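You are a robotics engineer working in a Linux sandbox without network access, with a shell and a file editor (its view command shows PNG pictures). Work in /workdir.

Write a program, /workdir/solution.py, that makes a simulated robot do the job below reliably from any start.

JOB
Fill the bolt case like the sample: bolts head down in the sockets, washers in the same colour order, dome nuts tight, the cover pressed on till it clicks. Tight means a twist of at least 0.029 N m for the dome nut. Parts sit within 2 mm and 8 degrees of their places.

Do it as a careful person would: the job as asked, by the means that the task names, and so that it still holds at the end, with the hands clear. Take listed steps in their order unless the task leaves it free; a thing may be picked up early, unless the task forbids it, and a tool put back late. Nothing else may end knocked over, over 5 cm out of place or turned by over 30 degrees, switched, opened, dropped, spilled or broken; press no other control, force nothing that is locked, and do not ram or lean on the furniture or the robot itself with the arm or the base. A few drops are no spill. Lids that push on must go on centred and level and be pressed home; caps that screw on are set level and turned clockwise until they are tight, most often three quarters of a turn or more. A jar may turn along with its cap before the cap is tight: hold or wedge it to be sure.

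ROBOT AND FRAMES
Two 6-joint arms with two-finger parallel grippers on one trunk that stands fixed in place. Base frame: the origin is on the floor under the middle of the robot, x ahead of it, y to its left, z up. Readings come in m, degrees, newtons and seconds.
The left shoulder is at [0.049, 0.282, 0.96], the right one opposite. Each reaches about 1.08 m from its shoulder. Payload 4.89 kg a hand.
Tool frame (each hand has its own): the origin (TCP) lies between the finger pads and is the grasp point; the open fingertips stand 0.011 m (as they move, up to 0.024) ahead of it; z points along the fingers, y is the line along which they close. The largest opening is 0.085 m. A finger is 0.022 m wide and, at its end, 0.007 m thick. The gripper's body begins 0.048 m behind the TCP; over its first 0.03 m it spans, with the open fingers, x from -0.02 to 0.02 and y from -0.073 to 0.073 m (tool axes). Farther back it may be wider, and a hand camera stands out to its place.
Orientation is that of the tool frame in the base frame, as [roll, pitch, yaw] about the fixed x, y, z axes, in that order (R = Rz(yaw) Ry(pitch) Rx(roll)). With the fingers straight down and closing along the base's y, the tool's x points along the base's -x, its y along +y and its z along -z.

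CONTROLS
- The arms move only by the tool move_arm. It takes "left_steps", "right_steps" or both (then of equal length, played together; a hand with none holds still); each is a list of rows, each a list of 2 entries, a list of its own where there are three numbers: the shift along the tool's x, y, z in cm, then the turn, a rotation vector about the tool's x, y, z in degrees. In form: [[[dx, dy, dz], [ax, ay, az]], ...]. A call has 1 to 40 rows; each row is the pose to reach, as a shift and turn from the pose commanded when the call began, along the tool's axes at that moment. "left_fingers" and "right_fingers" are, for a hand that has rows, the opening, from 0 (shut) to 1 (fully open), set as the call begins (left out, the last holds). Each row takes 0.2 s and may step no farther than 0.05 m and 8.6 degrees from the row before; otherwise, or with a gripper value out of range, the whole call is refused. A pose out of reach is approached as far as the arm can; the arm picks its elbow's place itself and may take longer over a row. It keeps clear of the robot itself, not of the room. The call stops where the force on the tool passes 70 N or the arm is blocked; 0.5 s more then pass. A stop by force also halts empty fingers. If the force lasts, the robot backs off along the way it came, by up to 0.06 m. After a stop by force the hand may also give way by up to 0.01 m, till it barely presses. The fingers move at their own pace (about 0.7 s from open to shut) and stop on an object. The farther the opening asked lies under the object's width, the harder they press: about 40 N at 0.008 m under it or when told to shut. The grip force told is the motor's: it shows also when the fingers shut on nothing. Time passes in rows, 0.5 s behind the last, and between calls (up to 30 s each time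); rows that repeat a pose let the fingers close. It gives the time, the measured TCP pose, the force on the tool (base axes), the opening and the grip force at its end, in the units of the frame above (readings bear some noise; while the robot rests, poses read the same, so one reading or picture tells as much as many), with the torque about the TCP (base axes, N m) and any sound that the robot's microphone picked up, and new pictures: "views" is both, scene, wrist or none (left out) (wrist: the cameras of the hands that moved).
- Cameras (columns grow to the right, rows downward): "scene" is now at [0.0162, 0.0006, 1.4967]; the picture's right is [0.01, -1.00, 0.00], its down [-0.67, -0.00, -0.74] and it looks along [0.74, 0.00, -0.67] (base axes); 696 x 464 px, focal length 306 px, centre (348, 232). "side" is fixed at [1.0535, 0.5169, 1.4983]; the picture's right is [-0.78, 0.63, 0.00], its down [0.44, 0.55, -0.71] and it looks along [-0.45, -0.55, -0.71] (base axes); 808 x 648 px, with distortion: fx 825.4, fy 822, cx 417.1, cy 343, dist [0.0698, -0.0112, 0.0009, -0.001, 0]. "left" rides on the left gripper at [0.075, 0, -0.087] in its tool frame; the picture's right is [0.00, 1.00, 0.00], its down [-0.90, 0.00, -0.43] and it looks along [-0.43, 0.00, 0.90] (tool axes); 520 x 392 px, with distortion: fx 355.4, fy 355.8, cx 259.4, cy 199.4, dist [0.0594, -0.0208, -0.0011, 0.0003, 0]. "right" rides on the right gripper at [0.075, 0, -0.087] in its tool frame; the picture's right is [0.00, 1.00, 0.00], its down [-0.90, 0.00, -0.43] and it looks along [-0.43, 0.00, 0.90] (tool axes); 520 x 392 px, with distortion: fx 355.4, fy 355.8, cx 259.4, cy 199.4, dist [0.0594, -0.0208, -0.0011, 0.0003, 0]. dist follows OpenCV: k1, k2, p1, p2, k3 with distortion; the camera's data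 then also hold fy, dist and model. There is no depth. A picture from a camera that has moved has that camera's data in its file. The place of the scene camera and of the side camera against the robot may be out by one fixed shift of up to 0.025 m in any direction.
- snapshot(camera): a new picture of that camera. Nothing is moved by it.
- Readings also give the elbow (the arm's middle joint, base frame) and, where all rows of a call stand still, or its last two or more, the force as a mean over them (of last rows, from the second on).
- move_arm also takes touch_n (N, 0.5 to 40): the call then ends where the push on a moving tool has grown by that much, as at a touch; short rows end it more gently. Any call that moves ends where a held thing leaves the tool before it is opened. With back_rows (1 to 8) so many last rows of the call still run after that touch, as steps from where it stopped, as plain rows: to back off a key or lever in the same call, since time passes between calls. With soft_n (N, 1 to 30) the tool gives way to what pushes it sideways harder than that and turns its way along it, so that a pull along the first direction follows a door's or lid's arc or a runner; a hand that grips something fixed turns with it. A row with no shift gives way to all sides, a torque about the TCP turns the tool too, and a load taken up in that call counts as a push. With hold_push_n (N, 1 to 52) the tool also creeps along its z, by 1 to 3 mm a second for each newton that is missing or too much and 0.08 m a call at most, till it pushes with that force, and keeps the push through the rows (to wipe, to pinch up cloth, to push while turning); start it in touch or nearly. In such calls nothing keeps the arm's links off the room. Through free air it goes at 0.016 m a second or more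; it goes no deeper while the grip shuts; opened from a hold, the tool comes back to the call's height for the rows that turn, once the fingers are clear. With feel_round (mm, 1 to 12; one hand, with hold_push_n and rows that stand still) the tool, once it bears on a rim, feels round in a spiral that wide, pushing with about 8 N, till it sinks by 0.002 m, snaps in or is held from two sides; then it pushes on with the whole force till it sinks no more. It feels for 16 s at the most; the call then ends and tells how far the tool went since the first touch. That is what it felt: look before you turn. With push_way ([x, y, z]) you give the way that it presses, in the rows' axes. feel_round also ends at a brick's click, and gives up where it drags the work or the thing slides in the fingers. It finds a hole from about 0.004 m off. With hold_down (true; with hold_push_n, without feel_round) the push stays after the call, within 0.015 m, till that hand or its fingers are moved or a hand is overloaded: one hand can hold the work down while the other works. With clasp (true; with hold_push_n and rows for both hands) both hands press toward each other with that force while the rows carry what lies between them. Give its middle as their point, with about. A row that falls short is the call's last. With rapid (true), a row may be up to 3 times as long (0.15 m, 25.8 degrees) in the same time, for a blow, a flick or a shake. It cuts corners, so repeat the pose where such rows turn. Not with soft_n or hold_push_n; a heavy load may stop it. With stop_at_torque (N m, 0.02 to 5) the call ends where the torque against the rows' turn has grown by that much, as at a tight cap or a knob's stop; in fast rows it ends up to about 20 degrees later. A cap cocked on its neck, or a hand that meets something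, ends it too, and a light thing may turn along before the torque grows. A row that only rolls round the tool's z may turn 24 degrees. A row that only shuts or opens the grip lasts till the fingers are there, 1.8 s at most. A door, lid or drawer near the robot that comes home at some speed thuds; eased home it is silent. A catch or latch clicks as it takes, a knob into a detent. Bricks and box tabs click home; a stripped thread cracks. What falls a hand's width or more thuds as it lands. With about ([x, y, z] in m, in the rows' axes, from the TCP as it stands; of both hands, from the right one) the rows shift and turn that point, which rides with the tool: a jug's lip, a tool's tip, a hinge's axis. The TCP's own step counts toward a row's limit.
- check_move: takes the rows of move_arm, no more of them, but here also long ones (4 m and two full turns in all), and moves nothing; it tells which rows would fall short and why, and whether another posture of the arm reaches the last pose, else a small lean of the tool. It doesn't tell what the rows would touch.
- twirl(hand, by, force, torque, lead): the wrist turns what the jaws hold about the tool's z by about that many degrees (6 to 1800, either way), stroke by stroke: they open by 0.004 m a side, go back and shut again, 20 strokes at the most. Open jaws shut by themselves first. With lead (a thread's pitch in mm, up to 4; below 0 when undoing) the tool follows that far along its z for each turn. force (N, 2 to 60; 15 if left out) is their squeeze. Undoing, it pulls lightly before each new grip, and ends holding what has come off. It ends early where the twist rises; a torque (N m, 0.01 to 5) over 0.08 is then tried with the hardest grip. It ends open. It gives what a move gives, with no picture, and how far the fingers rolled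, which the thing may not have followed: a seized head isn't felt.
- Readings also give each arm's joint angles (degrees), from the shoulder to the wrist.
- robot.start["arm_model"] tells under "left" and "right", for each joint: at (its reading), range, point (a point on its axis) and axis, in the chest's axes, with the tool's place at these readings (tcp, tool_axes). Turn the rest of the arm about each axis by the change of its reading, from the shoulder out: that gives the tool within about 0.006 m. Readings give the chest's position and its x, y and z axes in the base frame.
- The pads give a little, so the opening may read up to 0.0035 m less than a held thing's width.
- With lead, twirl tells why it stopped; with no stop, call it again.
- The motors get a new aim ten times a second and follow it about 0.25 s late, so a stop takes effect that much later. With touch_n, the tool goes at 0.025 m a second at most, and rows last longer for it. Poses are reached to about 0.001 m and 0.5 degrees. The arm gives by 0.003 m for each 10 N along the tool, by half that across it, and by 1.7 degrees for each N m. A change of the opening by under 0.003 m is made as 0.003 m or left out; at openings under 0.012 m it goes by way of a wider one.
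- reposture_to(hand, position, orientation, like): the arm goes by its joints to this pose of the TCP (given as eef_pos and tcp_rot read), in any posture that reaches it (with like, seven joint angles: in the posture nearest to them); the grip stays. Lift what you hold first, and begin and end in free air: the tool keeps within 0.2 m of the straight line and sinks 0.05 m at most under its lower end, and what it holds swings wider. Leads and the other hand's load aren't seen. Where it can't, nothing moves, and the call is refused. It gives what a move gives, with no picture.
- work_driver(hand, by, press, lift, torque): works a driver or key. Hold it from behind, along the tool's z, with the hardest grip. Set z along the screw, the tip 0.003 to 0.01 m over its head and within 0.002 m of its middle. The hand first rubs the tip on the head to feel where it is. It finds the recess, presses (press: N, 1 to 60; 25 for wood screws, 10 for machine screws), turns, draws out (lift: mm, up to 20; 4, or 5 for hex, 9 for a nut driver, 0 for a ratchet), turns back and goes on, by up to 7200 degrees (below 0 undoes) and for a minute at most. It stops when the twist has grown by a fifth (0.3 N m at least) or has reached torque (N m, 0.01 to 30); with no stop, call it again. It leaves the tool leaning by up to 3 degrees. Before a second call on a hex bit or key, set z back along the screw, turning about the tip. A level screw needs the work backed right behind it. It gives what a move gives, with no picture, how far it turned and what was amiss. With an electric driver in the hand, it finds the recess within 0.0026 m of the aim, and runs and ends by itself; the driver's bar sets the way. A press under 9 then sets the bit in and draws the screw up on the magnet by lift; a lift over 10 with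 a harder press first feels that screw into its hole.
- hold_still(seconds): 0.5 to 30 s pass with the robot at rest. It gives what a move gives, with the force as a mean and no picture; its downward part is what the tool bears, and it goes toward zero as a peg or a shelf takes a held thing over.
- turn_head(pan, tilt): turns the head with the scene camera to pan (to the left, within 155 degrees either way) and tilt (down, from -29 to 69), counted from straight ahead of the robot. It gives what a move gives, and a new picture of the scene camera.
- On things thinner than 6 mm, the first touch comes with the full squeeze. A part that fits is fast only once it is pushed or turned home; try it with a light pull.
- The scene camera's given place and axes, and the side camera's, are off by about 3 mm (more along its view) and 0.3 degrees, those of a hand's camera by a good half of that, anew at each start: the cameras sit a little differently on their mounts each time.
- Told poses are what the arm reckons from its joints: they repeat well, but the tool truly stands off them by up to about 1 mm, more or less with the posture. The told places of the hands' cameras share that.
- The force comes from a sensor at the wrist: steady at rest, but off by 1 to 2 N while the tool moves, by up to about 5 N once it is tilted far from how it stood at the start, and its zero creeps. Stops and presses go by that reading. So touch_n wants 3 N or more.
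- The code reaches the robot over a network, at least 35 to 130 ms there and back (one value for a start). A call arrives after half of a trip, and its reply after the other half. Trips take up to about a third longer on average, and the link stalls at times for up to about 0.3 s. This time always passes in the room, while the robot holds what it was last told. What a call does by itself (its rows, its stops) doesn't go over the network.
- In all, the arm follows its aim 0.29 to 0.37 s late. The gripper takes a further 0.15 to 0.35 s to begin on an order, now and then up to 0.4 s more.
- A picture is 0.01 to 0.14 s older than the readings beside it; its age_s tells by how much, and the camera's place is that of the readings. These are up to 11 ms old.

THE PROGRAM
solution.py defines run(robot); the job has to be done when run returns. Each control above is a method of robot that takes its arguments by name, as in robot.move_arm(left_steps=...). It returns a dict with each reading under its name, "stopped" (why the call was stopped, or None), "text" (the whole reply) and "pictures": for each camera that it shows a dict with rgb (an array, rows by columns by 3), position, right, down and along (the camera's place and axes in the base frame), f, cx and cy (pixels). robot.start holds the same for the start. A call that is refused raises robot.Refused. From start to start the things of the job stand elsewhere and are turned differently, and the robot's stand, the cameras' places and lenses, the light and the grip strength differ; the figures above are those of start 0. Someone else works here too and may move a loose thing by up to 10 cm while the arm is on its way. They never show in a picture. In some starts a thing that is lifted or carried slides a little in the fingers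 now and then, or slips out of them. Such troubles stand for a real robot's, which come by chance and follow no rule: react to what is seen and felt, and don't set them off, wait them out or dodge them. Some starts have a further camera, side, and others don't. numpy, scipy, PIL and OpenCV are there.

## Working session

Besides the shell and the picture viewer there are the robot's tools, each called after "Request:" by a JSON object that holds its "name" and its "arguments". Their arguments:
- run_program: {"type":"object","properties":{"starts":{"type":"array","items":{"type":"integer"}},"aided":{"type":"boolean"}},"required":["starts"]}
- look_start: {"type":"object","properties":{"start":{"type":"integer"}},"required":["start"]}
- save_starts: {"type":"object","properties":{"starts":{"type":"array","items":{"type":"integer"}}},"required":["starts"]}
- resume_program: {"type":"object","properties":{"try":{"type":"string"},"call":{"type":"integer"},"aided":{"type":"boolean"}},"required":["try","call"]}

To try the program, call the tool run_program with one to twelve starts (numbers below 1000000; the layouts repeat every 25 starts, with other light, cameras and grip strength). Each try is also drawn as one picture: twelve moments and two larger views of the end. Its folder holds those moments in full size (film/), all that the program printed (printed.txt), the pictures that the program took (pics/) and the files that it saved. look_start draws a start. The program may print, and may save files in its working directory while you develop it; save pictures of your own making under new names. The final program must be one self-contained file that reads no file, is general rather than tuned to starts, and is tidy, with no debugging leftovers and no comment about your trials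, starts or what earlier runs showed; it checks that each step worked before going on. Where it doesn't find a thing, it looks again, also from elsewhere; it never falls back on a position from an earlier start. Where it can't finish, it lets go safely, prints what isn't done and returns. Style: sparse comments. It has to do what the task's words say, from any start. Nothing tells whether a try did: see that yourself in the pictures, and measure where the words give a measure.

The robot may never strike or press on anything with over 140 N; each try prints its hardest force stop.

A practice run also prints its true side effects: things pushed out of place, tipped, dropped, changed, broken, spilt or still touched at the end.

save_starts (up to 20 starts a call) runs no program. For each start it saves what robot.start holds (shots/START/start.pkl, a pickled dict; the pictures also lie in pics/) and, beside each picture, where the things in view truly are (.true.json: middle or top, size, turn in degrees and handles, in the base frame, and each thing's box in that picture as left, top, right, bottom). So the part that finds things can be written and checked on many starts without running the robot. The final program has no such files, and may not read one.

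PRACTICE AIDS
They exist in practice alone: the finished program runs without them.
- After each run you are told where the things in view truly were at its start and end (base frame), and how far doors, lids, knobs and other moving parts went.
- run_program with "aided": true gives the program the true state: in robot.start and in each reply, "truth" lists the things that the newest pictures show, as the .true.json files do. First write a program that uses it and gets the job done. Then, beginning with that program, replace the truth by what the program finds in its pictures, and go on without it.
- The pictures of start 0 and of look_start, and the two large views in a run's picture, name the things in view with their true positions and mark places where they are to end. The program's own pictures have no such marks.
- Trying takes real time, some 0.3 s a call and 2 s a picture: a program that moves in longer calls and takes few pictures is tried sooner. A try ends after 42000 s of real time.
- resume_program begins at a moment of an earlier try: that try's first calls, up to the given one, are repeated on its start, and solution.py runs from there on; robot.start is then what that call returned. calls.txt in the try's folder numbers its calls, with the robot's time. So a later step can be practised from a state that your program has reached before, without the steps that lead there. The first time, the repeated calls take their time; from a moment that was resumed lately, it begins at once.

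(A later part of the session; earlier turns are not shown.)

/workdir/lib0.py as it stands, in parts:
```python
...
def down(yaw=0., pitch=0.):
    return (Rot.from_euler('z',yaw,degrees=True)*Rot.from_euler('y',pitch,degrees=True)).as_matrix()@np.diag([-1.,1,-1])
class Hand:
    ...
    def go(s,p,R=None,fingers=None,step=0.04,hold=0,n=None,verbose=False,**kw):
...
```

Request:
{"name": "run_program", "arguments": {"starts": [0], "aided": true}}

```text
start 0: the program ran to its end; ended at 33 s after 16 calls; force stops 0; side effects: none; picture: runs/003_start0/film.png
truly, at the start (base frame, m): short plate bolt middle [0.772, 0.265, 0.808], turned 87.0 degrees; blue trim washer middle [0.706, 0.177, 0.803], turned 92.0 degrees; short plate bolt middle [0.742, -0.201, 0.808], turned 65.0 degrees; red trim washer middle [0.768, 0.203, 0.803], turned 68.0 degrees; short plate bolt middle [0.817, 0.252, 0.808], turned -137.0 degrees; purple trim washer middle [0.736, 0.255, 0.803], turned -92.0 degrees; short plate bolt middle [0.705, 0.217, 0.808], turned 70.0 degrees; green trim washer middle [0.811, 0.146, 0.803], turned 136.0 degrees; dome nut middle [0.778, -0.147, 0.806], turned -98.0 degrees; dome nut middle [0.867, -0.206, 0.806], turned 45.0 degrees; dome nut middle [0.912, -0.23, 0.806], turned 61.0 degrees; dome nut middle [0.782, -0.201, 0.806], turned 43.0 degrees; clear case cover middle [0.716, 0.051, 0.817], turned -86.0 degrees; bolt case tray middle [0.8, -0.005, 0.81], turned -90.0 degrees; finished sample middle [0.895, -0.005, 0.834], turned -90.0 degrees
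truly, at the end (base frame, m): short plate bolt middle [0.772, 0.265, 0.808], turned 87.0 degrees; blue trim washer middle [0.706, 0.177, 0.803], turned 92.0 degrees; short plate bolt middle [0.742, -0.201, 0.808], turned 65.0 degrees; red trim washer middle [0.768, 0.203, 0.803], turned 68.0 degrees; short plate bolt middle [0.817, 0.252, 0.808], turned -137.0 degrees; purple trim washer middle [0.736, 0.255, 0.803], turned -92.0 degrees; short plate bolt middle [0.705, 0.217, 0.808], turned 70.0 degrees; green trim washer middle [0.811, 0.146, 0.803], turned 136.0 degrees; dome nut middle [0.778, -0.147, 0.806], turned -98.0 degrees; dome nut middle [0.867, -0.206, 0.806], turned 45.0 degrees; dome nut middle [0.912, -0.23, 0.806], turned 61.0 degrees; dome nut middle [0.782, -0.201, 0.806], turned 43.0 degrees; clear case cover middle [0.716, 0.051, 0.817], turned -86.0 degrees; bolt case tray middle [0.8, -0.005, 0.81], turned -90.0 degrees; cardboard offcut middle [0.975, 0.25, 0.801], turned -80.0 degrees; finished sample middle [0.895, -0.005, 0.834], turned -90.0 degrees
truly, parts that move: parcel scale tare button slides from 0 (shut) to 2 (open) mm: -0 at the start, -0 to -0 on the way, -0 at the end
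': 61.0, 'tilt': 0, 'foot_top_z': [0.8, 0.812]}, {'name': 'dome nut', 'centre': [0.782, -0.201, 0.806], 'size': [0.01, 0.012, 0.012], 'yaw': 43.0, 'tilt': 0, 'foot_top_z': [0.8, 0.812]}, {'name': 'clear case cover', 'centre': [0.716, 0.051, 0.817], 'size': [0.168, 0.05, 0.034], 'yaw': -86.0, 'tilt': 0, 'foot_top_z': [0.8, 0.834]}, {'name': 'bolt case tray', 'centre': [0.8, -0.005, 0.81], 'size': [0.17, 0.052, 0.014], 'yaw': -90.0, 'tilt': 0, 'foot_top_z': [0.803, 0.817]}, {'name': 'finished sample', 'centre': [0.895, -0.005, 0.834], 'size': [0.18, 0.056, 0.068], 'yaw': -90.0, 'tilt': 0, 'foot_top_z': [0.8, 0.868]}, {'name': 'parcel scale tare button', 'centre': [0.969, 0.075, 0.819], 'handles': [[0.969, 0.075, 0.821]], 'moves': 'slides', 'axis': [0.0, 0.0, -1.0], 'now': -0.0, 'shut_open': [0.0, 0.002]}]
right t=4.0 cmd [ 0.8   -0.005  0.95 ] err [-0.2  0.3  0.1] [ 0.1 -0.  -0. ] F [-0.6, -1.1, 1.0] op 0.0851 0.1 
right t=5.6 cmd [ 0.8   -0.005  0.88 ] err [-0.1  0.2  0.2] [ 0.1 -0.  -0. ] F [0.3, -0.9, 0.8] op 0.0851 0.1 
right t=7.1 cmd [ 0.8   -0.005  0.85 ] err [0.4 0.2 0. ] [ 0.1 -0.  -0. ] F [-0.4, -0.9, 1.2] op 0.0851 0.0 
right t=10.1 cmd [ 0.8   -0.005  0.85 ] err [0.4 0.2 0.1] [ 0.2 -0.  -0. ] F [-0.5, -1.0, 1.6] op 0.0 32.1 
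right t=11.7 cmd [ 0.8   -0.005  0.92 ] err [-0.1  0.3  0.1] [ 0.2 -0.2  0. ] F [-0.7, -0.1, -0.1] op 0.0848 0.0 
right t=13.2 cmd [ 0.895 -0.005  0.92 ] err [-32.9   0.   -0.2] [ 0.3 -0.3  0. ] F [-0.6, 0.0, 0.7] op 0.0848 0.1 
right t=15.5 cmd [0.72 0.05 0.92] err [-33.2  -0.6  -0.5] [ 0.3 -0.2  0. ] F [0.5, -0.4, 0.5] op 0.0848 0.1 
right t=18.1 cmd [ 0.742 -0.201  0.92 ] err [-33.1  -0.4  -1.8] [ 0.3 -0.3  0. ] F [-0.4, 0.2, 0.7] op 0.0848 0.0 
right t=20.0 cmd [ 0.742 -0.201  0.84 ] err [-32.9  -0.2  -1.4] [ 0.2 -0.3  0. ] F [-0.4, -1.1, 1.0] op 0.0848 0.0 
right t=21.4 cmd [ 0.742 -0.201  0.82 ] err [-32.8  -0.1  -1.7] [ 0.2 -0.3  0. ] F [-0.4, -0.9, 0.4] op 0.0848 0.1 
right t=24.0 cmd [ 0.742 -0.201  0.82 ] err [-32.    0.4   4.4] [ 0.1 -0.3  0. ] F [-2.1, -0.2, 11.8] op 0.0216 1.0 
right t=25.8 cmd [ 0.742 -0.201  0.9  ] err [-33.3  -0.3  -1.6] [ 0.2 -0.4  0. ] F [-0.8, -0.2, 0.3] op 0.0851 0.0 
right t=27.9 cmd [ 0.8   -0.201  0.86 ] err [-33.1  -0.1  -1.3] [ 0.18 -0.1   0.02] F [-0.5, -0.3, 1.2] op 0.0851 0.0 
left t=31.1 cmd [0.75 0.22 0.9 ] err [-0.5 -0.1 -0.3] [ 0.1  0.1 -0.1] F [0.0, 0.4, 0.4] op 0.0851 0.2 
left t=32.7 cmd [0.75 0.22 0.85] err [-0.1 -0.3 -0.1] [ 0.1  0.1 -0.1] F [0.4, 0.1, 0.5] op 0.0851 0.0
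```

```bash
cd /workdir; ls runs/003_start0 runs/003_start0/pics; head -c 2500 runs/003_start0/printed.txt; echo; head -5 runs/003_start0/calls.txt | cut -c1-300; cat > mont.py <<'E'
import sys,cv2,numpy as np
def mont(ims,cols,out,f=1.0):
    h=max(i.shape[0] for i in ims); w=max(i.shape[1] for i in ims)
    ims=[cv2.copyMakeBorder(i,0,h-i.shape[0],0,w-i.shape[1],cv2.BORDER_CONSTANT) for i in ims]
    while len(ims)%cols: ims.append(np.zeros_like(ims[0]))
    m=np.vstack([np.hstack(ims[k:k+cols]) for k in range(0,len(ims),cols)])
    if f!=1: m=cv2.resize(m,None,fx=f,fy=f,interpolation=cv2.INTER_AREA if f<1 else cv2.INTER_CUBIC)
    cv2.imwrite(out,m)
if __name__=='__main__':
    mont([cv2.imread(f) for f in sys.argv[4:]],int(sys.argv[2]),sys.argv[1],float(sys.argv[3]))
E
python3 mont.py v/a.png 3 1 $(ls runs/003_start0/pics/*.png | grep -v 000_ | head -9);python3 mont.py v/b.png 3 1 $(ls runs/003_start0/pics/*.png | grep -v 000_| tail -7)
```

```text
runs/003_start0:
calls.txt
film
film.png
log.pkl
pics
printed.txt
solution.py

runs/003_start0/pics:
000_left.json
000_left.png
000_right.json
000_right.png
000_scene.json
000_scene.png
000_side.json
000_side.png
001_right.json
001_right.png
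002_right.json
002_right.png
003_right.json
003_right.png
005_right.json
005_right.png
006_right.json
006_right.png
007_right.json
007_right.png
009_right.json
009_right.png
010_right.json
010_right.png
011_right.json
011_right.png
013_right.json
013_right.png
014_right.json
014_right.png
015_right.json
015_right.png
017_right.json
017_right.png
018_right.json
018_right.png
019_left.json
019_left.png
021_left.json
021_left.png
right t=2.2 cmd [ 0.75  -0.005  1.05 ] err [-0.2  0.6  0. ] [0.1 0.  0.1] F [-1.1, -0.4, 0.1] op 0.0851 0.0 
clock: 2.2
left_eef_pos: [0.5015, 0.2515, 1.1388]
left_tcp_rot: [179.9, -0.1, 179.9]
left_wrist_force: [0.1, 0.2, 0.1]
left_mean force: [-0.14, 0.15, 0.24]
left_moment: [-0.03, 0.0, -0.01]
left_opening: 0.0851
left_finger_force: 0.0
left_joint angles: [4.4, -5.2, 0.0, 95.5, 90.2, 90.1, 4.4]
left_elbow: [0.021, 0.4163, 1.3831]
right_eef_pos: [0.7498, -0.0044, 1.05]
right_tcp_rot: [179.9, 0.0, -179.9]
right_wrist_force: [-1.1, -0.4, 0.1]
right_mean force: [-0.4, -0.15, 0.61]
right_moment: [0.03, -0.11, 0.0]
right_opening: 0.0851
right_finger_force: 0.0
right_joint angles: [21.4, 45.5, 0.0, 39.4, 85.0, 89.9, 21.4]
right_elbow: [0.3402, -0.303, 1.258]
right joints allow a turn about the tool's z of: [150.0, -190.0]
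chest position: [0.0001, -0.0002, 0.96]
chest axes: [[1.0, 0.0001, 0.0], [-0.0001, 1.0, 0.0], [0.0, 0.0, 1.0]]
head pan, tilt: [0.4, 42.0]
{'stopped': None, 'clock': 2.2, 'left_eef_pos': [0.5015, 0.2515, 1.1388], 'left_tcp_rot': [179.9, -0.1, 179.9], 'left_wrist_force': [0.1, 0.2, 0.1], 'left_mean force': [-0.14, 0.15, 0.24], 'left_moment': [-0.03, 0.0, -0.01], 'left_opening': 0.0851, 'left_finger_force': 0.0, 'left_joint angles': [4.4, -5.2, 0.0, 95.5, 90.2, 90.1, 4.4], 'left_elbow': [0.021, 0.4163, 1.3831], 'right_eef_pos': [0.7498, -0.0044, 1.05], 'right_tcp_rot': [179.9, 0.0, -179.9], 'right_wrist_force': [-1.1, -0.4, 0.1], 'right_mean force': [-0.4, -0.15, 0.61], 'right_moment': [0.03, -0.11, 0.0], 'right_opening': 0.0851, 'right_finger_force': 0.0, 'right_joint angles': [21.4, 45.5, 0.0, 39.4, 85.0, 89.9, 21.4], 'right_elbow': [0.3402, -0.303, 1.258], "right joints allow a turn about the tool's z of": [150.0, -190.0], 'chest position': [0.0001, -0.0002, 0.96], 'chest axes': [[1.0, 0.0001, 0.0], [-0.0001, 1.0, 0.0], [0.0, 0.0, 1.0]], 'head pan, tilt': [0.4, 42.0]}
[{'name': 'short plate bolt', 'centre': [0.772, 0.265, 0.808], 'size': [0.01, 0.012, 0.016], 'yaw': 87.0, 'tilt': 0, 'foot_top_z': [0.8, 0.816]}, {'name': 'blue trim washer', 'centre': [0.706, 0.177, 0.803], 'size': [0.02, 0.019, 0.006], 'yaw': 92.0, 'tilt': 0, 'foot_top_z': [0.8, 0.806]}, {'name': 'short plate bolt', 'centre': [0.742, -0.201, 0.808], 'size': [0.01, 0.012, 0.016], 'yaw': 65.0, 'tilt': 0, 'foot_top_z': [0.8, 0.816]}, {'name': 'red trim washer', 'centre': [0.768, 0.203, 0.803], 'size': [0.02, 0.019, 0.006], 'yaw': 68.0, 'tilt': 0, 'foot_top_z': [0.8, 0.806]}, {'n
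1 2.2 s move_arm
2 4.0 s move_arm
3 5.6 s move_arm
4 7.1 s move_arm
5 10.1 s move_arm
```

View /workdir/v/a.png

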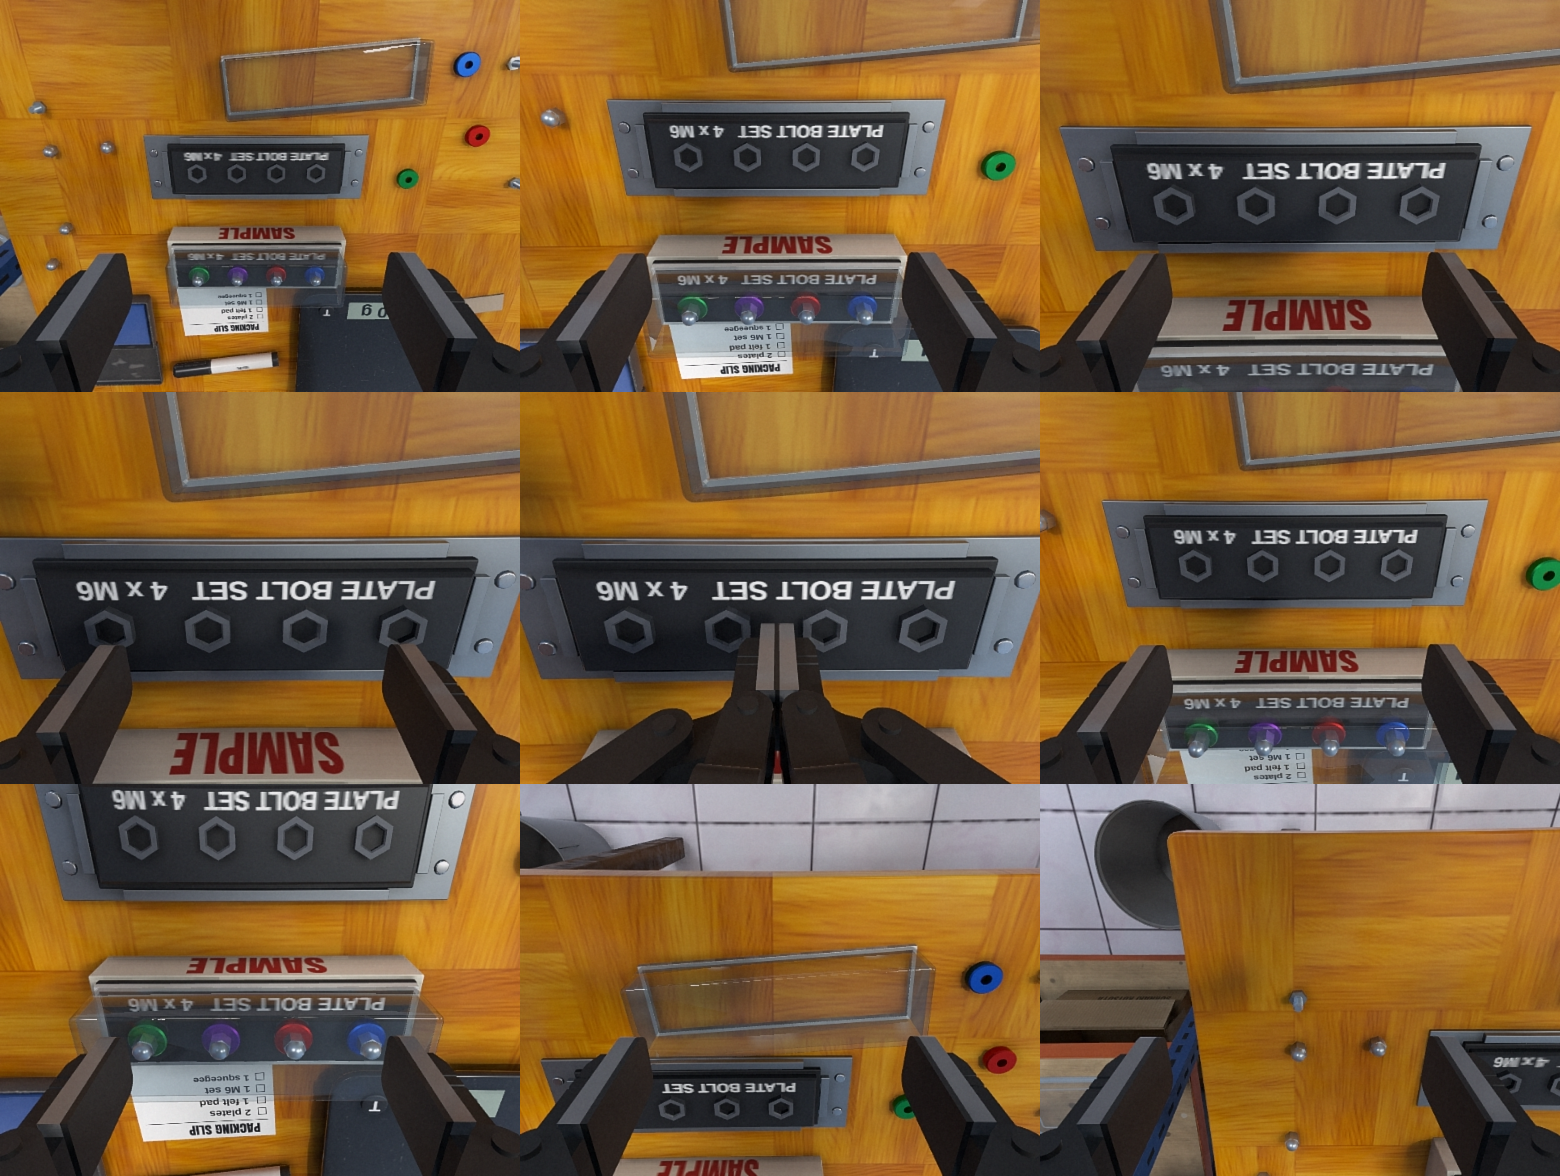

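View /workdir/v/b.png

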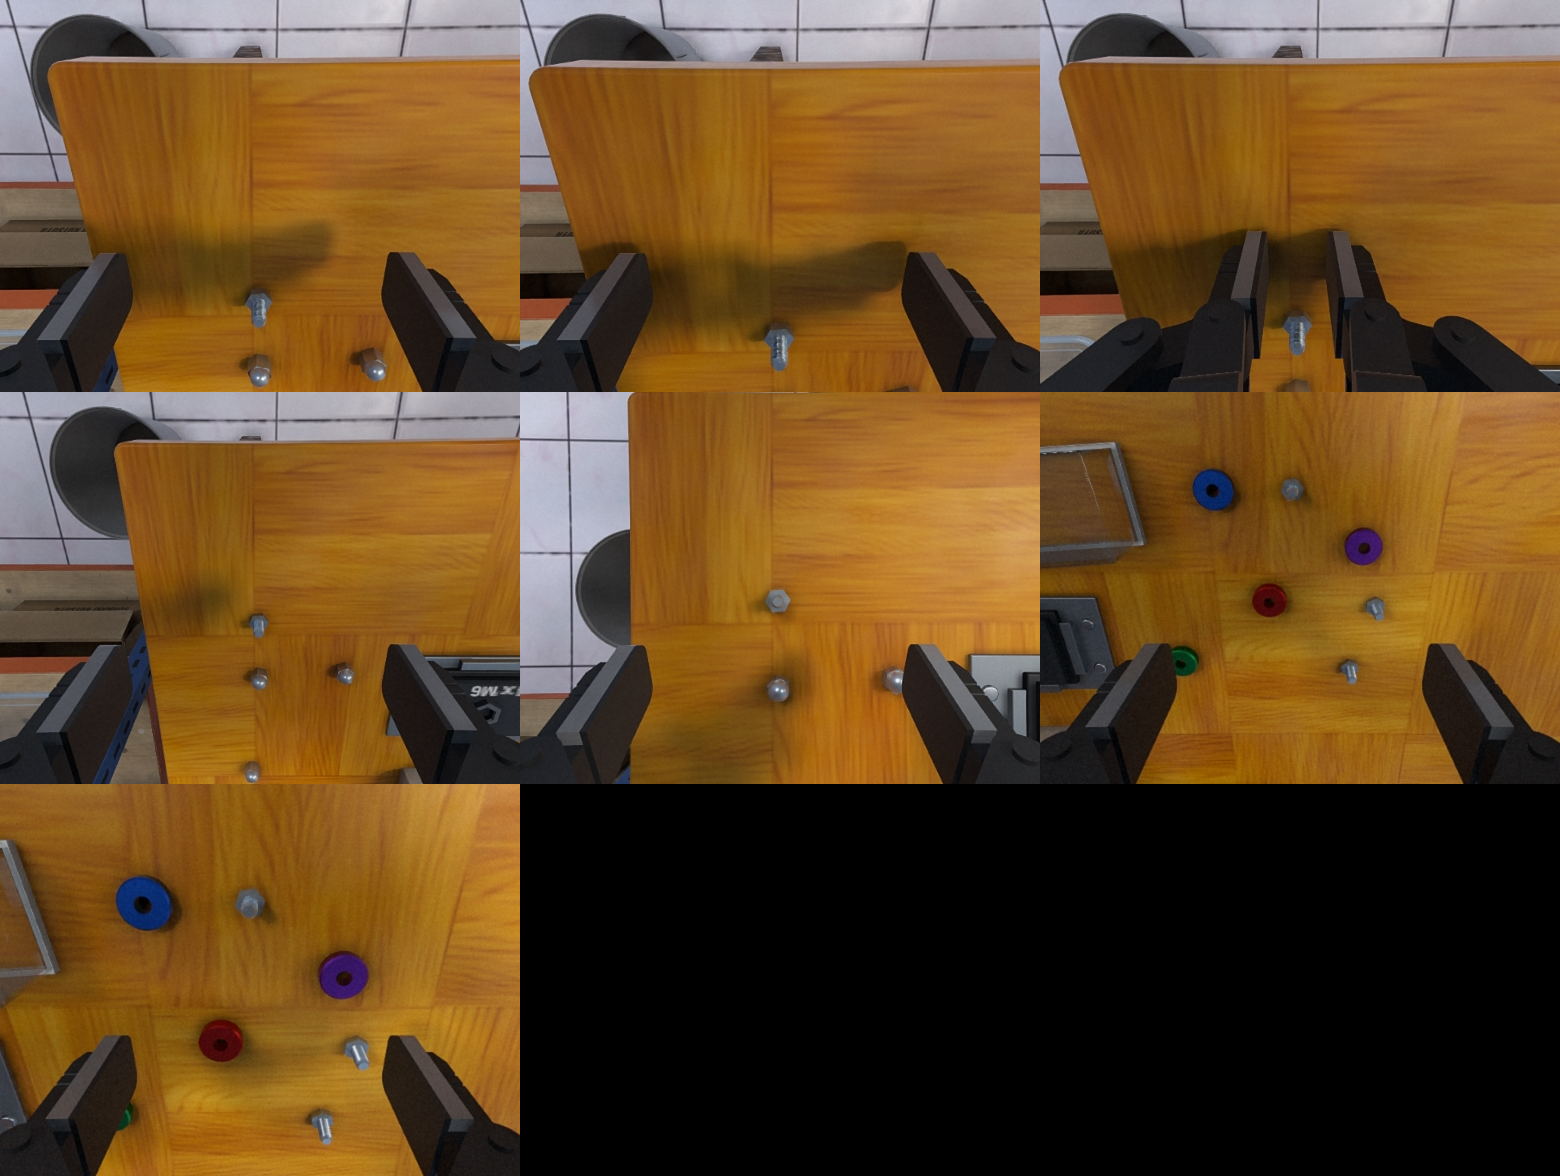

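```bash
cd /workdir; python3 - <<'E'
import pickle,cv2,numpy as np
from scipy.spatial.transform import Rotation as Rot
from mont import mont
np.set_printoptions(suppress=True,precision=2,linewidth=150)
ims=[]
for s in range(12):
    st=pickle.load(open(f'shots/{s}/start.pkl','rb'))
    out=[]
    for h in ('left','right'):
        p=st['pictures'][h]; R=Rot.from_euler('xyz',st[h+'_tcp_rot'],degrees=True).as_matrix()
        t=R.T@(p['position']-st[h+'_eef_pos']); C=R.T@np.array([p['right'],p['down'],p['along']]).T
        out+= [t*1000,Rot.from_matrix(C).as_euler('xyz',degrees=True),p['f'],p['cx'],p['dist'][0]]
    print(s,*out)
    ims.append(cv2.cvtColor(st['pictures']['left']['rgb'][235:392,0:150],cv2.COLOR_RGB2BGR))
mont(ims,6,'v/a.png',2)
log=pickle.load(open('runs/003_start0/log.pkl','rb'))
for o in log[:14]:
    h='right';p=o['pictures'][h]; R=Rot.from_euler('xyz',o[h+'_tcp_rot'],degrees=True).as_matrix()
    t=R.T@(p['position']-o[h+'_eef_pos']); C=R.T@np.array([p['right'],p['down'],p['along']]).T
    print(t*1000,Rot.from_matrix(C).as_euler('xyz',degrees=True),p['age_s'])
E
```

```text
0 [ 74.46   0.62 -88.27] [-25.45  -0.05  89.96] 355.4 259.4 0.0594 [ 75.    -0.35 -86.6 ] [-25.46   0.03  89.93] 355.4 259.4 0.0594
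1 [ 74.3   0.6 -88.2] [-25.46   0.01  90.03] 355.4 259.4 0.0594 [ 74.5  -0.6 -86.9] [-25.43   0.05  90.09] 355.4 259.4 0.0594
2 [ 74.4   0.4 -88.5] [-25.5   -0.08  89.99] 355.4 259.4 0.0594 [ 74.9  -0.6 -86.9] [-25.5   -0.05  89.94] 355.4 259.4 0.0594
3 [ 73.95   0.1  -88.53] [-25.45   0.07  89.97] 355.4 259.4 0.0594 [ 74.7   0.  -86.9] [-25.45   0.03  89.99] 355.4 259.4 0.0594
4 [ 74.3   0.2 -88.2] [-25.47  -0.05  90.01] 355.4 259.4 0.0594 [ 75.    -0.33 -86.9 ] [-25.48  -0.01  89.98] 355.4 259.4 0.0594
5 [ 74.1   0.2 -88.3] [-25.48   0.09  89.95] 355.4 259.4 0.0594 [ 75.   -0.1 -87.1] [-25.42   0.1   89.97] 355.4 259.4 0.0594
6 [ 74.4   0.4 -88.4] [-25.54   0.05  90.  ] 355.4 259.4 0.0594 [ 74.8  -0.1 -86.9] [-25.51   0.05  90.04] 355.4 259.4 0.0594
7 [ 74.2    0.52 -88.  ] [-25.57  -0.06  89.91] 355.4 259.4 0.0594 [ 75.7  -0.4 -86.4] [-25.54  -0.04  89.85] 355.4 259.4 0.0594
8 [ 74.1   0.4 -88.6] [-25.51  -0.02  89.93] 355.4 259.4 0.0594 [ 74.7  -0.1 -86.9] [-25.54   0.03  89.96] 355.4 259.4 0.0594
9 [ 74.5   0.1 -88.2] [-25.54  -0.04  89.92] 355.4 259.4 0.0594 [ 75.1  -0.1 -86.7] [-25.53  -0.    89.98] 355.4 259.4 0.0594
10 [ 74.3    0.17 -88.4 ] [-25.49  -0.08  90.01] 355.4 259.4 0.0594 [ 74.7  -0.4 -87.1] [-25.42  -0.08  90.07] 355.4 259.4 0.0594
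11 [ 74.45   0.47 -88.33] [-25.56   0.08  90.05] 355.4 259.4 0.0594 [ 75.05  -0.38 -86.93] [-25.52  -0.01  90.  ] 355.4 259.4 0.0594
[ 74.8   -0.02 -87.  ] [-25.44   0.04  89.99] 0.034
[ 74.7   -0.75 -86.7 ] [-25.47   0.03  89.91] 0.046
[ 75.    -0.35 -86.7 ] [-25.48   0.04  89.91] 0.027
[ 75.    -0.45 -87.2 ] [-25.47   0.03  89.92] 0.051
[ 75.   -0.2 -87.2] [-25.48  -0.07  89.92] 0.037
[ 75.1   -0.2  -86.56] [-25.51   0.05  89.92] 0.038
[ 75.05  -0.15 -86.8 ] [-25.46  -0.05  89.91] 0.042
[ 75.2   -0.05 -86.66] [-25.52  -0.07  89.92] 0.036
[ 74.75  -0.34 -87.  ] [-25.42  -0.05  89.92] 0.03
[ 74.85  -0.4  -86.89] [-25.45   0.02  89.91] 0.022
[ 74.75  -0.5  -86.99] [-25.45   0.01  89.9 ] 0.036
[ 74.95  -0.35 -86.79] [-25.48   0.02  89.92] 0.04
[ 74.79  -0.3  -87.03] [-25.49  -0.04  89.92] 0.032
[ 74.79  -0.04 -86.78] [-25.52  -0.05  89.96] 0.034
```

View /workdir/v/a.png

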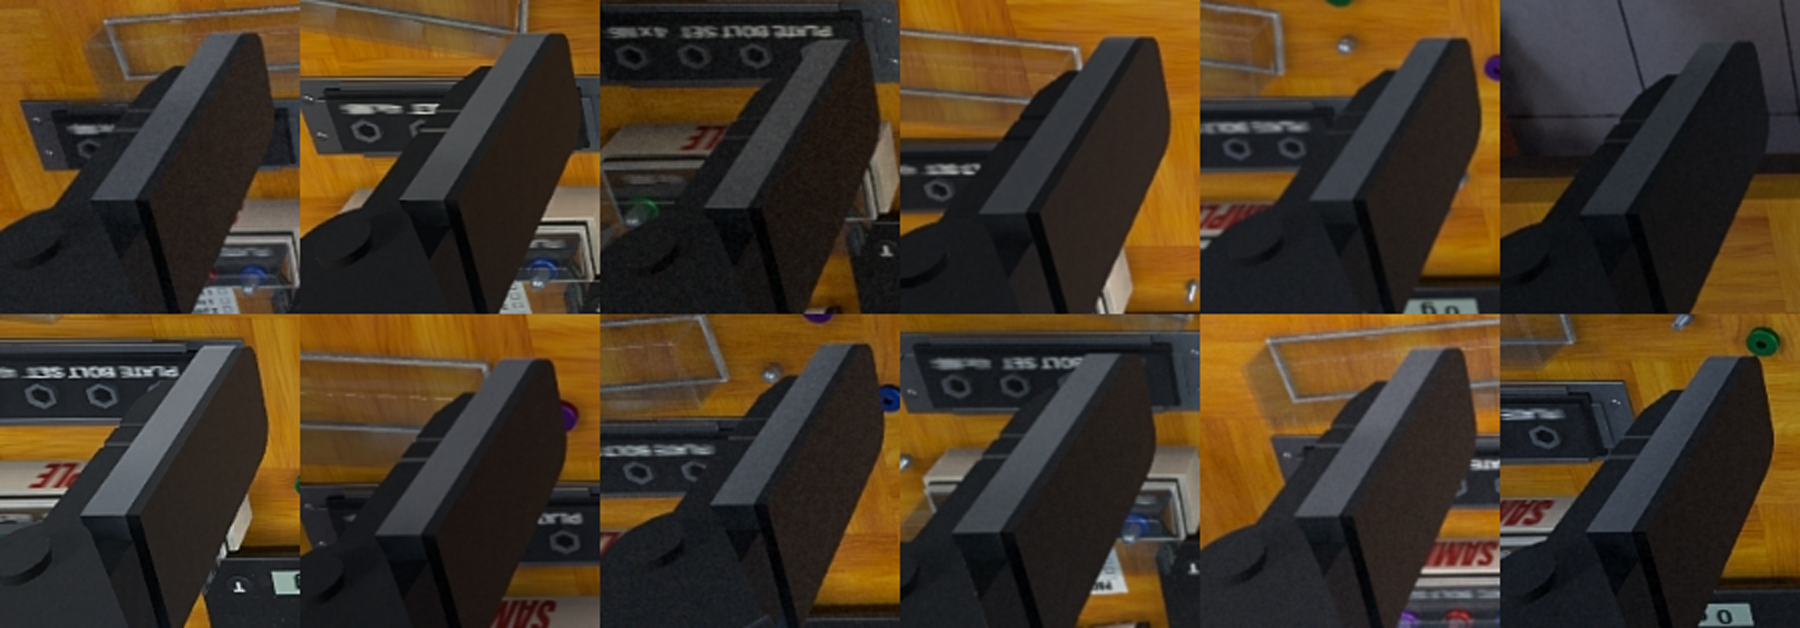

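```bash
cd /workdir; cat lib0.py > solution.py; cat >> solution.py <<'E'
def run(robot):
    R=Hand(robot,'right'); L=Hand(robot,'left'); log=[]
    def shot(h,*a,**k):
        o=h.go(*a,views='wrist',**k); log.append(o); return o
    for h,home in ((R,[0.6,-0.3,1.05]),(L,[0.6,0.3,1.05])):
        c=np.array([0.8,-0.005,0.93])
        h.go([0.75,-0.005,1.0],down())
        for yaw in (0,-45,-90,45,90,0):
            shot(h,c,down(yaw),hold=2)
        shot(h,c+[0.02,0,0],down(0,20),hold=2)
        shot(h,c+[-0.02,0,0],down(0,-20),hold=2)
        shot(h,c+[0,0.05,0],down(),hold=2)
        shot(h,c+[0,-0.05,0],down(),hold=2)
        shot(h,c+[0,0,-0.05],down(),hold=2)
        shot(h,c+[0,0,-0.08],down(),hold=2)
        shot(h,c+[0.0003,0,-0.08],down(),hold=0)
        shot(h,c+[0.0006,0,-0.08],down(),hold=0)
        shot(h,c+[0.0006,0.0003,-0.08],down(),hold=0)
        shot(h,c+[0.0006,0.0003,-0.08],down(),hold=4)
        shot(h,c+[0.03,0,-0.06],down(0,15),hold=2)
        h.go([0.75,-0.005,1.0],down())
        h.go(home,down())
    pickle.dump(log,open('log.pkl','wb'))
E
```

```text
(no output)
```

Request:
{"name": "run_program", "arguments": {"starts": [0]}}

```text
start 0: the program ran to its end; ended at 82 s after 40 calls; force stops 0; side effects: none; picture: runs/004_start0/film.png
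truly, at the start (base frame, m): short plate bolt middle [0.772, 0.265, 0.808], turned 87.0 degrees; blue trim washer middle [0.706, 0.177, 0.803], turned 92.0 degrees; short plate bolt middle [0.742, -0.201, 0.808], turned 65.0 degrees; red trim washer middle [0.768, 0.203, 0.803], turned 68.0 degrees; short plate bolt middle [0.817, 0.252, 0.808], turned -137.0 degrees; purple trim washer middle [0.736, 0.255, 0.803], turned -92.0 degrees; short plate bolt middle [0.705, 0.217, 0.808], turned 70.0 degrees; green trim washer middle [0.811, 0.146, 0.803], turned 136.0 degrees; dome nut middle [0.778, -0.147, 0.806], turned -98.0 degrees; dome nut middle [0.867, -0.206, 0.806], turned 45.0 degrees; dome nut middle [0.912, -0.23, 0.806], turned 61.0 degrees; dome nut middle [0.782, -0.201, 0.806], turned 43.0 degrees; clear case cover middle [0.716, 0.051, 0.817], turned -86.0 degrees; bolt case tray middle [0.8, -0.005, 0.81], turned -90.0 degrees; finished sample middle [0.895, -0.005, 0.834], turned -90.0 degrees
truly, at the end (base frame, m): short plate bolt middle [0.772, 0.265, 0.808], turned 87.0 degrees; blue trim washer middle [0.706, 0.177, 0.803], turned 92.0 degrees; short plate bolt middle [0.742, -0.201, 0.808], turned 65.0 degrees; red trim washer middle [0.768, 0.203, 0.803], turned 68.0 degrees; short plate bolt middle [0.817, 0.252, 0.808], turned -137.0 degrees; purple trim washer middle [0.736, 0.255, 0.803], turned -92.0 degrees; short plate bolt middle [0.705, 0.217, 0.808], turned 70.0 degrees; green trim washer middle [0.811, 0.146, 0.803], turned 136.0 degrees; dome nut middle [0.778, -0.147, 0.806], turned -98.0 degrees; dome nut middle [0.867, -0.206, 0.806], turned 45.0 degrees; dome nut middle [0.912, -0.23, 0.806], turned 61.0 degrees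; dome nut middle [0.782, -0.201, 0.806], turned 43.0 degrees; clear case cover middle [0.716, 0.051, 0.817], turned -86.0 degrees; bolt case tray middle [0.8, -0.005, 0.81], turned -90.0 degrees
truly, parts that move: parcel scale tare button slides from 0 (shut) to 2 (open) mm: -0 at the start, -0 to -0 on the way, -0 at the end
0.6 cmd [ 0.6  -0.3   1.05] err [-27.9  -0.3 -40.2] [ 0.01 -9.7   0.1 ] F [-0.1, -0.4, 0.2] op 0.0851 0.0 
left t=43.5 cmd [ 0.75  -0.005  1.   ] err [-0.5 -0.2  0.2] [ 0.2  0.2 -0.1] F [0.2, -0.1, -0.6] op 0.0851 0.1 
left t=45.3 cmd [ 0.8   -0.005  0.93 ] err [-0.4  0.7  0.2] [ 0.1  0.1 -0.1] F [-0.1, -0.1, 0.4] op 0.0851 0.1 
left t=47.7 cmd [ 0.8   -0.005  0.93 ] err [-0.5  0.6  0.3] [0.07 0.07 0.1 ] F [0.2, -0.1, 0.2] op 0.0851 0.0 
left t=50.1 cmd [ 0.8   -0.005  0.93 ] err [-0.5  0.6  0.3] [0.1 0.2 0.1] F [0.0, 0.1, 0.0] op 0.0851 0.0 
left t=54.7 cmd [ 0.8   -0.005  0.93 ] err [-0.5  0.6  0.5] [ 0.21  0.07 -0.1 ] F [0.0, 0.4, 0.2] op 0.0851 0.0 
left t=57.1 cmd [ 0.8   -0.005  0.93 ] err [-0.5  0.6  0.6] [0.2 0.2 0. ] F [0.1, -0.1, 0.3] op 0.0851 0.1 
left t=60.8 cmd [ 0.8   -0.005  0.93 ] err [-0.5  0.6  0.7] [0.1 0.  0. ] F [0.1, 0.3, 0.3] op 0.0851 0.0 
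left t=62.2 cmd [ 0.82  -0.005  0.93 ] err [-11.9   0.1  -0.2] [-1.00e-02 -1.13e+01 -1.00e-01] F [0.8, 0.1, 0.1] op 0.0851 0.1 
left t=64.5 cmd [ 0.78  -0.005  0.93 ] err [-11.   -0.2  -7.7] [ -0.1  -11.2   -0.14] F [-1.8, 0.5, -0.1] op 0.0851 0.1 
left t=66.3 cmd [0.8   0.045 0.93 ] err [-11.5   0.1  -3.3] [-1.0e-02 -1.1e+01 -1.0e-01] F [-0.3, 0.0, 0.1] op 0.0851 0.0 
left t=68.1 cmd [ 0.8   -0.055  0.93 ] err [-11.9   0.1  -3.7] [ -0.02 -11.1   -0.2 ] F [-0.5, 0.5, 0.2] op 0.0851 0.0 
left t=69.8 cmd [ 0.8   -0.005  0.88 ] err [-1.6 -0.1 -2.7] [-1.00e-02 -1.11e+01 -1.00e-01] F [-0.5, -0.3, 0.0] op 0.0851 0.0 
left t=71.3 cmd [ 0.8   -0.005  0.85 ] err [ 4.1 -0.2 -2. ] [-1.00e-02 -1.11e+01 -1.00e-01] F [-0.7, 0.0, 0.6] op 0.0851 0.1 
left t=72.3 cmd [ 0.8003 -0.005   0.85  ] err [ 3.8 -0.2 -1.8] [-1.00e-02 -1.11e+01 -1.00e-01] F [-0.5, -0.1, 0.4] op 0.0851 0.0 
left t=73.3 cmd [ 0.8006 -0.005   0.85  ] err [ 4.2  0.1 -2. ] [-1.00e-02 -1.11e+01 -1.00e-01] F [-0.6, 0.3, 0.4] op 0.0851 0.1 
left t=74.3 cmd [ 0.8006 -0.0047  0.85  ] err [ 4.2 -0.3 -1.9] [-1.00e-02 -1.11e+01 -1.00e-01] F [-0.7, 0.4, 0.3] op 0.0851 0.1 
left t=76.2 cmd [ 0.8006 -0.0047  0.85  ] err [ 4.2 -0.3 -1.9] [-1.00e-02 -1.11e+01 -1.00e-01] F [-0.8, 0.2, 0.3] op 0.0851 0.0 
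left t=77.8 cmd [ 0.83  -0.005  0.87 ] err [-0.6  0.5  3.2] [-1.00e-02 -1.13e+01 -1.00e-01] F [0.6, -0.1, 0.0] op 0.0851 0.1 
left t=79.4 cmd [ 0.75  -0.005  1.   ] err [-24.2   0.1 -14.6] [ -0.21 -11.2   -0.12] F [-1.1, -0.1, 0.0] op 0.0851 0.0 
left t=82.0 cmd [0.6  0.3  1.05] err [-31.2   0.7 -44.9] [ -0.31 -11.1   -0.13] F [-0.9, 0.5, 0.0] op 0.0851 0.1
```

```bash
cd /workdir; cat > vis0.py <<'E'
import numpy as np, cv2, pickle
from scipy.spatial.transform import Rotation as Rot
from scipy.optimize import least_squares
np.set_printoptions(suppress=True,precision=3,linewidth=160)
MT=np.array([0.075,0,-0.087]); MR=Rot.from_euler('xyz',[-25.5,0,90],degrees=True).as_matrix()
class View:
    def __init__(s,pic,corr=np.zeros(6)):
        s.pic=pic; s.rgb=pic['rgb']
        u,_,vt=np.linalg.svd(np.array([pic['right'],pic['down'],pic['along']]).T); s.R0=u@vt; s.p0=np.array(pic['position'])
        s.f=np.array([pic['f'],pic.get('fy',pic['f'])]); s.c=np.array([pic['cx'],pic['cy']]); s.d=np.array(pic.get('dist',np.zeros(5)))
        s.set(corr)
    def set(s,corr):
        s.p=s.p0+s.R0@corr[:3]; s.R=s.R0@Rot.from_rotvec(corr[3:6]).as_matrix()
    def proj(s,P):
        q=(np.asarray(P)-s.p)@s.R; z=np.maximum(q[...,2],1e-3); x=q[...,0]/z; y=q[...,1]/z
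        k1,k2,p1,p2,k3=s.d; r=np.minimum(x*x+y*y,1.5); g=1+r*(k1+r*(k2+r*k3))
        return np.stack([x*g+2*p1*x*y+p2*(r+2*x*x),y*g+p1*(r+2*y*y)+2*p2*x*y],-1)*s.f+s.c
    def ray(s,uv):
        uv=np.asarray(uv,float); K=np.array([[s.f[0],0,s.c[0]],[0,s.f[1],s.c[1]],[0,0,1]])
        n=cv2.undistortPoints(uv.reshape(-1,1,2),K,s.d).reshape(uv.shape)
        return np.concatenate([n,np.ones(n.shape[:-1]+(1,))],-1)@s.R.T
    def onplane(s,uv,z):
        r=s.ray(uv); return s.p+r*((z-s.p[2])/r[...,2])[...,None]
    def ortho(s,c,half,res,z,img=None):
        xs=c[0]+np.arange(-half[0],half[0]+res/2,res); ys=c[1]+np.arange(-half[1],half[1]+res/2,res)
        G=np.stack(np.broadcast_arrays(xs[:,None],ys[None,:],z),-1); uv=s.proj(G).astype(np.float32)
        return cv2.remap(s.rgb if img is None else img,uv[...,0],uv[...,1],cv2.INTER_CUBIC),G,uv
E
cat > ba0.py <<'E'
from vis0 import *
import sys
log=pickle.load(open('runs/004_start0/log.pkl','rb'))
for h in ('right','left'):
    L=[o for o in log if h in o['pictures']]
    V=[View(o['pictures'][h]) for o in L]
    for o,v in zip(L,V):
        R=Rot.from_euler('xyz',o[h+'_tcp_rot'],degrees=True).as_matrix()
        TR=v.R0@MR.T; tp=v.p0-TR@MT
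        print(h,np.array(o[h+'_eef_pos'])*1000,tp*1000,(tp-o[h+'_eef_pos'])*1000,Rot.from_matrix(TR@R.T).as_rotvec(degrees=True))
E
python3 ba0.py
```

```text
right [799.8  -4.7 929.8] [799.821  -4.901 929.632] [ 0.021 -0.201 -0.168] [0.021 0.052 0.088]
right [799.8  -4.6 930.1] [799.589  -4.66  930.168] [-0.211 -0.06   0.068] [-0.027  0.028  0.099]
right [799.8  -4.5 930.3] [799.132  -4.423 930.548] [-0.668  0.077  0.248] [0.016 0.002 0.08 ]
right [799.7  -4.4 929.9] [799.636  -4.476 929.719] [-0.064 -0.076 -0.181] [-0.014 -0.001  0.089]
right [799.8  -4.2 930.2] [799.779  -4.337 930.127] [-0.021 -0.137 -0.073] [-0.027  0.014  0.084]
right [799.9  -4.3 930. ] [799.894  -4.393 929.984] [-0.006 -0.093 -0.016] [-0.029  0.036  0.065]
right [809.4  -5.1 930.3] [809.543  -5.314 930.075] [ 0.143 -0.214 -0.225] [-0.006  0.021 -0.014]
right [769.9  -5.6 922.7] [770.228  -5.869 922.446] [ 0.328 -0.269 -0.254] [ 0.013 -0.018  0.041]
right [789.2  44.8 925.9] [789.414  44.578 925.535] [ 0.214 -0.222 -0.365] [-0.007  0.     0.02 ]
right [789.1 -55.5 926. ] [789.07  -55.515 925.804] [-0.03  -0.015 -0.196] [0.022 0.055 0.001]
right [797.5  -5.3 877. ] [797.664  -5.612 876.797] [ 0.164 -0.312 -0.203] [0.004 0.06  0.017]
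right [803.4  -5.1 847.1] [803.438  -5.32  847.265] [ 0.038 -0.22   0.165] [-0.012  0.081  0.026]
right [803.4  -5.1 847.3] [803.444  -5.214 847.472] [ 0.044 -0.114  0.172] [-0.009  0.076  0.027]
right [803.4  -5.1 847.3] [803.444  -5.211 847.372] [ 0.044 -0.111  0.072] [-0.006  0.076  0.027]
right [803.4  -5.1 847.3] [803.444  -5.32  847.372] [ 0.044 -0.22   0.072] [-0.012  0.076  0.026]
right [803.4  -5.1 847.2] [803.444  -5.32  847.372] [ 0.044 -0.22   0.172] [-0.012  0.076  0.026]
right [829.2  -4.8 872.1] [829.401  -5.23  872.015] [ 0.201 -0.43  -0.085] [-0.058  0.025  0.038]
left [799.6  -4.3 930.2] [800.423  -4.145 931.348] [0.823 0.155 1.148] [-0.015  0.016  0.044]
left [799.5  -4.4 930.3] [800.474  -4.496 931.62 ] [ 0.974 -0.096  1.32 ] [-0.012  0.065  0.06 ]
left [799.5  -4.4 930.3] [800.285  -5.182 931.498] [ 0.785 -0.782  1.198] [-0.022 -0.017  0.024]
left [799.5  -4.4 930.5] [799.685  -3.876 931.527] [0.185 0.524 1.027] [-0.085  0.028  0.098]
left [799.5  -4.4 930.6] [799.174  -3.915 931.96 ] [-0.326  0.485  1.36 ] [-0.078 -0.04   0.063]
left [799.5  -4.4 930.7] [800.205  -3.888 932.018] [0.705 0.512 1.318] [-0.036  0.063  0.012]
left [808.1  -4.9 929.8] [809.073  -4.824 930.891] [0.973 0.076 1.091] [0.001 0.061 0.077]
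left [769.   -5.2 922.3] [769.209  -4.546 923.801] [0.209 0.654 1.501] [-0.057  0.018  0.017]
left [788.5  45.1 926.7] [788.745  45.516 928.038] [0.245 0.416 1.338] [-0.047 -0.018  0.021]
left [788.1 -54.9 926.3] [788.475 -54.382 927.876] [0.375 0.518 1.576] [-0.018  0.058  0.099]
left [798.4  -5.1 877.3] [798.49   -4.153 878.695] [0.09  0.947 1.395] [-0.043  0.045  0.037]
left [804.1  -5.2 848. ] [804.47   -4.577 849.37 ] [0.37  0.623 1.37 ] [-0.031  0.061  0.012]
left [804.1  -5.2 848.2] [804.47  -4.58 849.47] [0.37 0.62 1.27] [-0.034  0.061  0.012]
left [804.8  -4.9 848. ] [805.155  -4.559 849.15 ] [0.355 0.341 1.15 ] [-0.022  0.074  0.016]
left [804.8  -5.  848.1] [805.17   -4.673 849.37 ] [0.37  0.327 1.27 ] [-0.027  0.061  0.012]
left [804.8  -5.  848.1] [805.17   -4.669 849.27 ] [0.37  0.331 1.17 ] [-0.024  0.061  0.012]
left [829.4  -4.5 873.2] [830.233  -4.075 874.469] [0.833 0.425 1.269] [-0.062  0.06   0.038]
```

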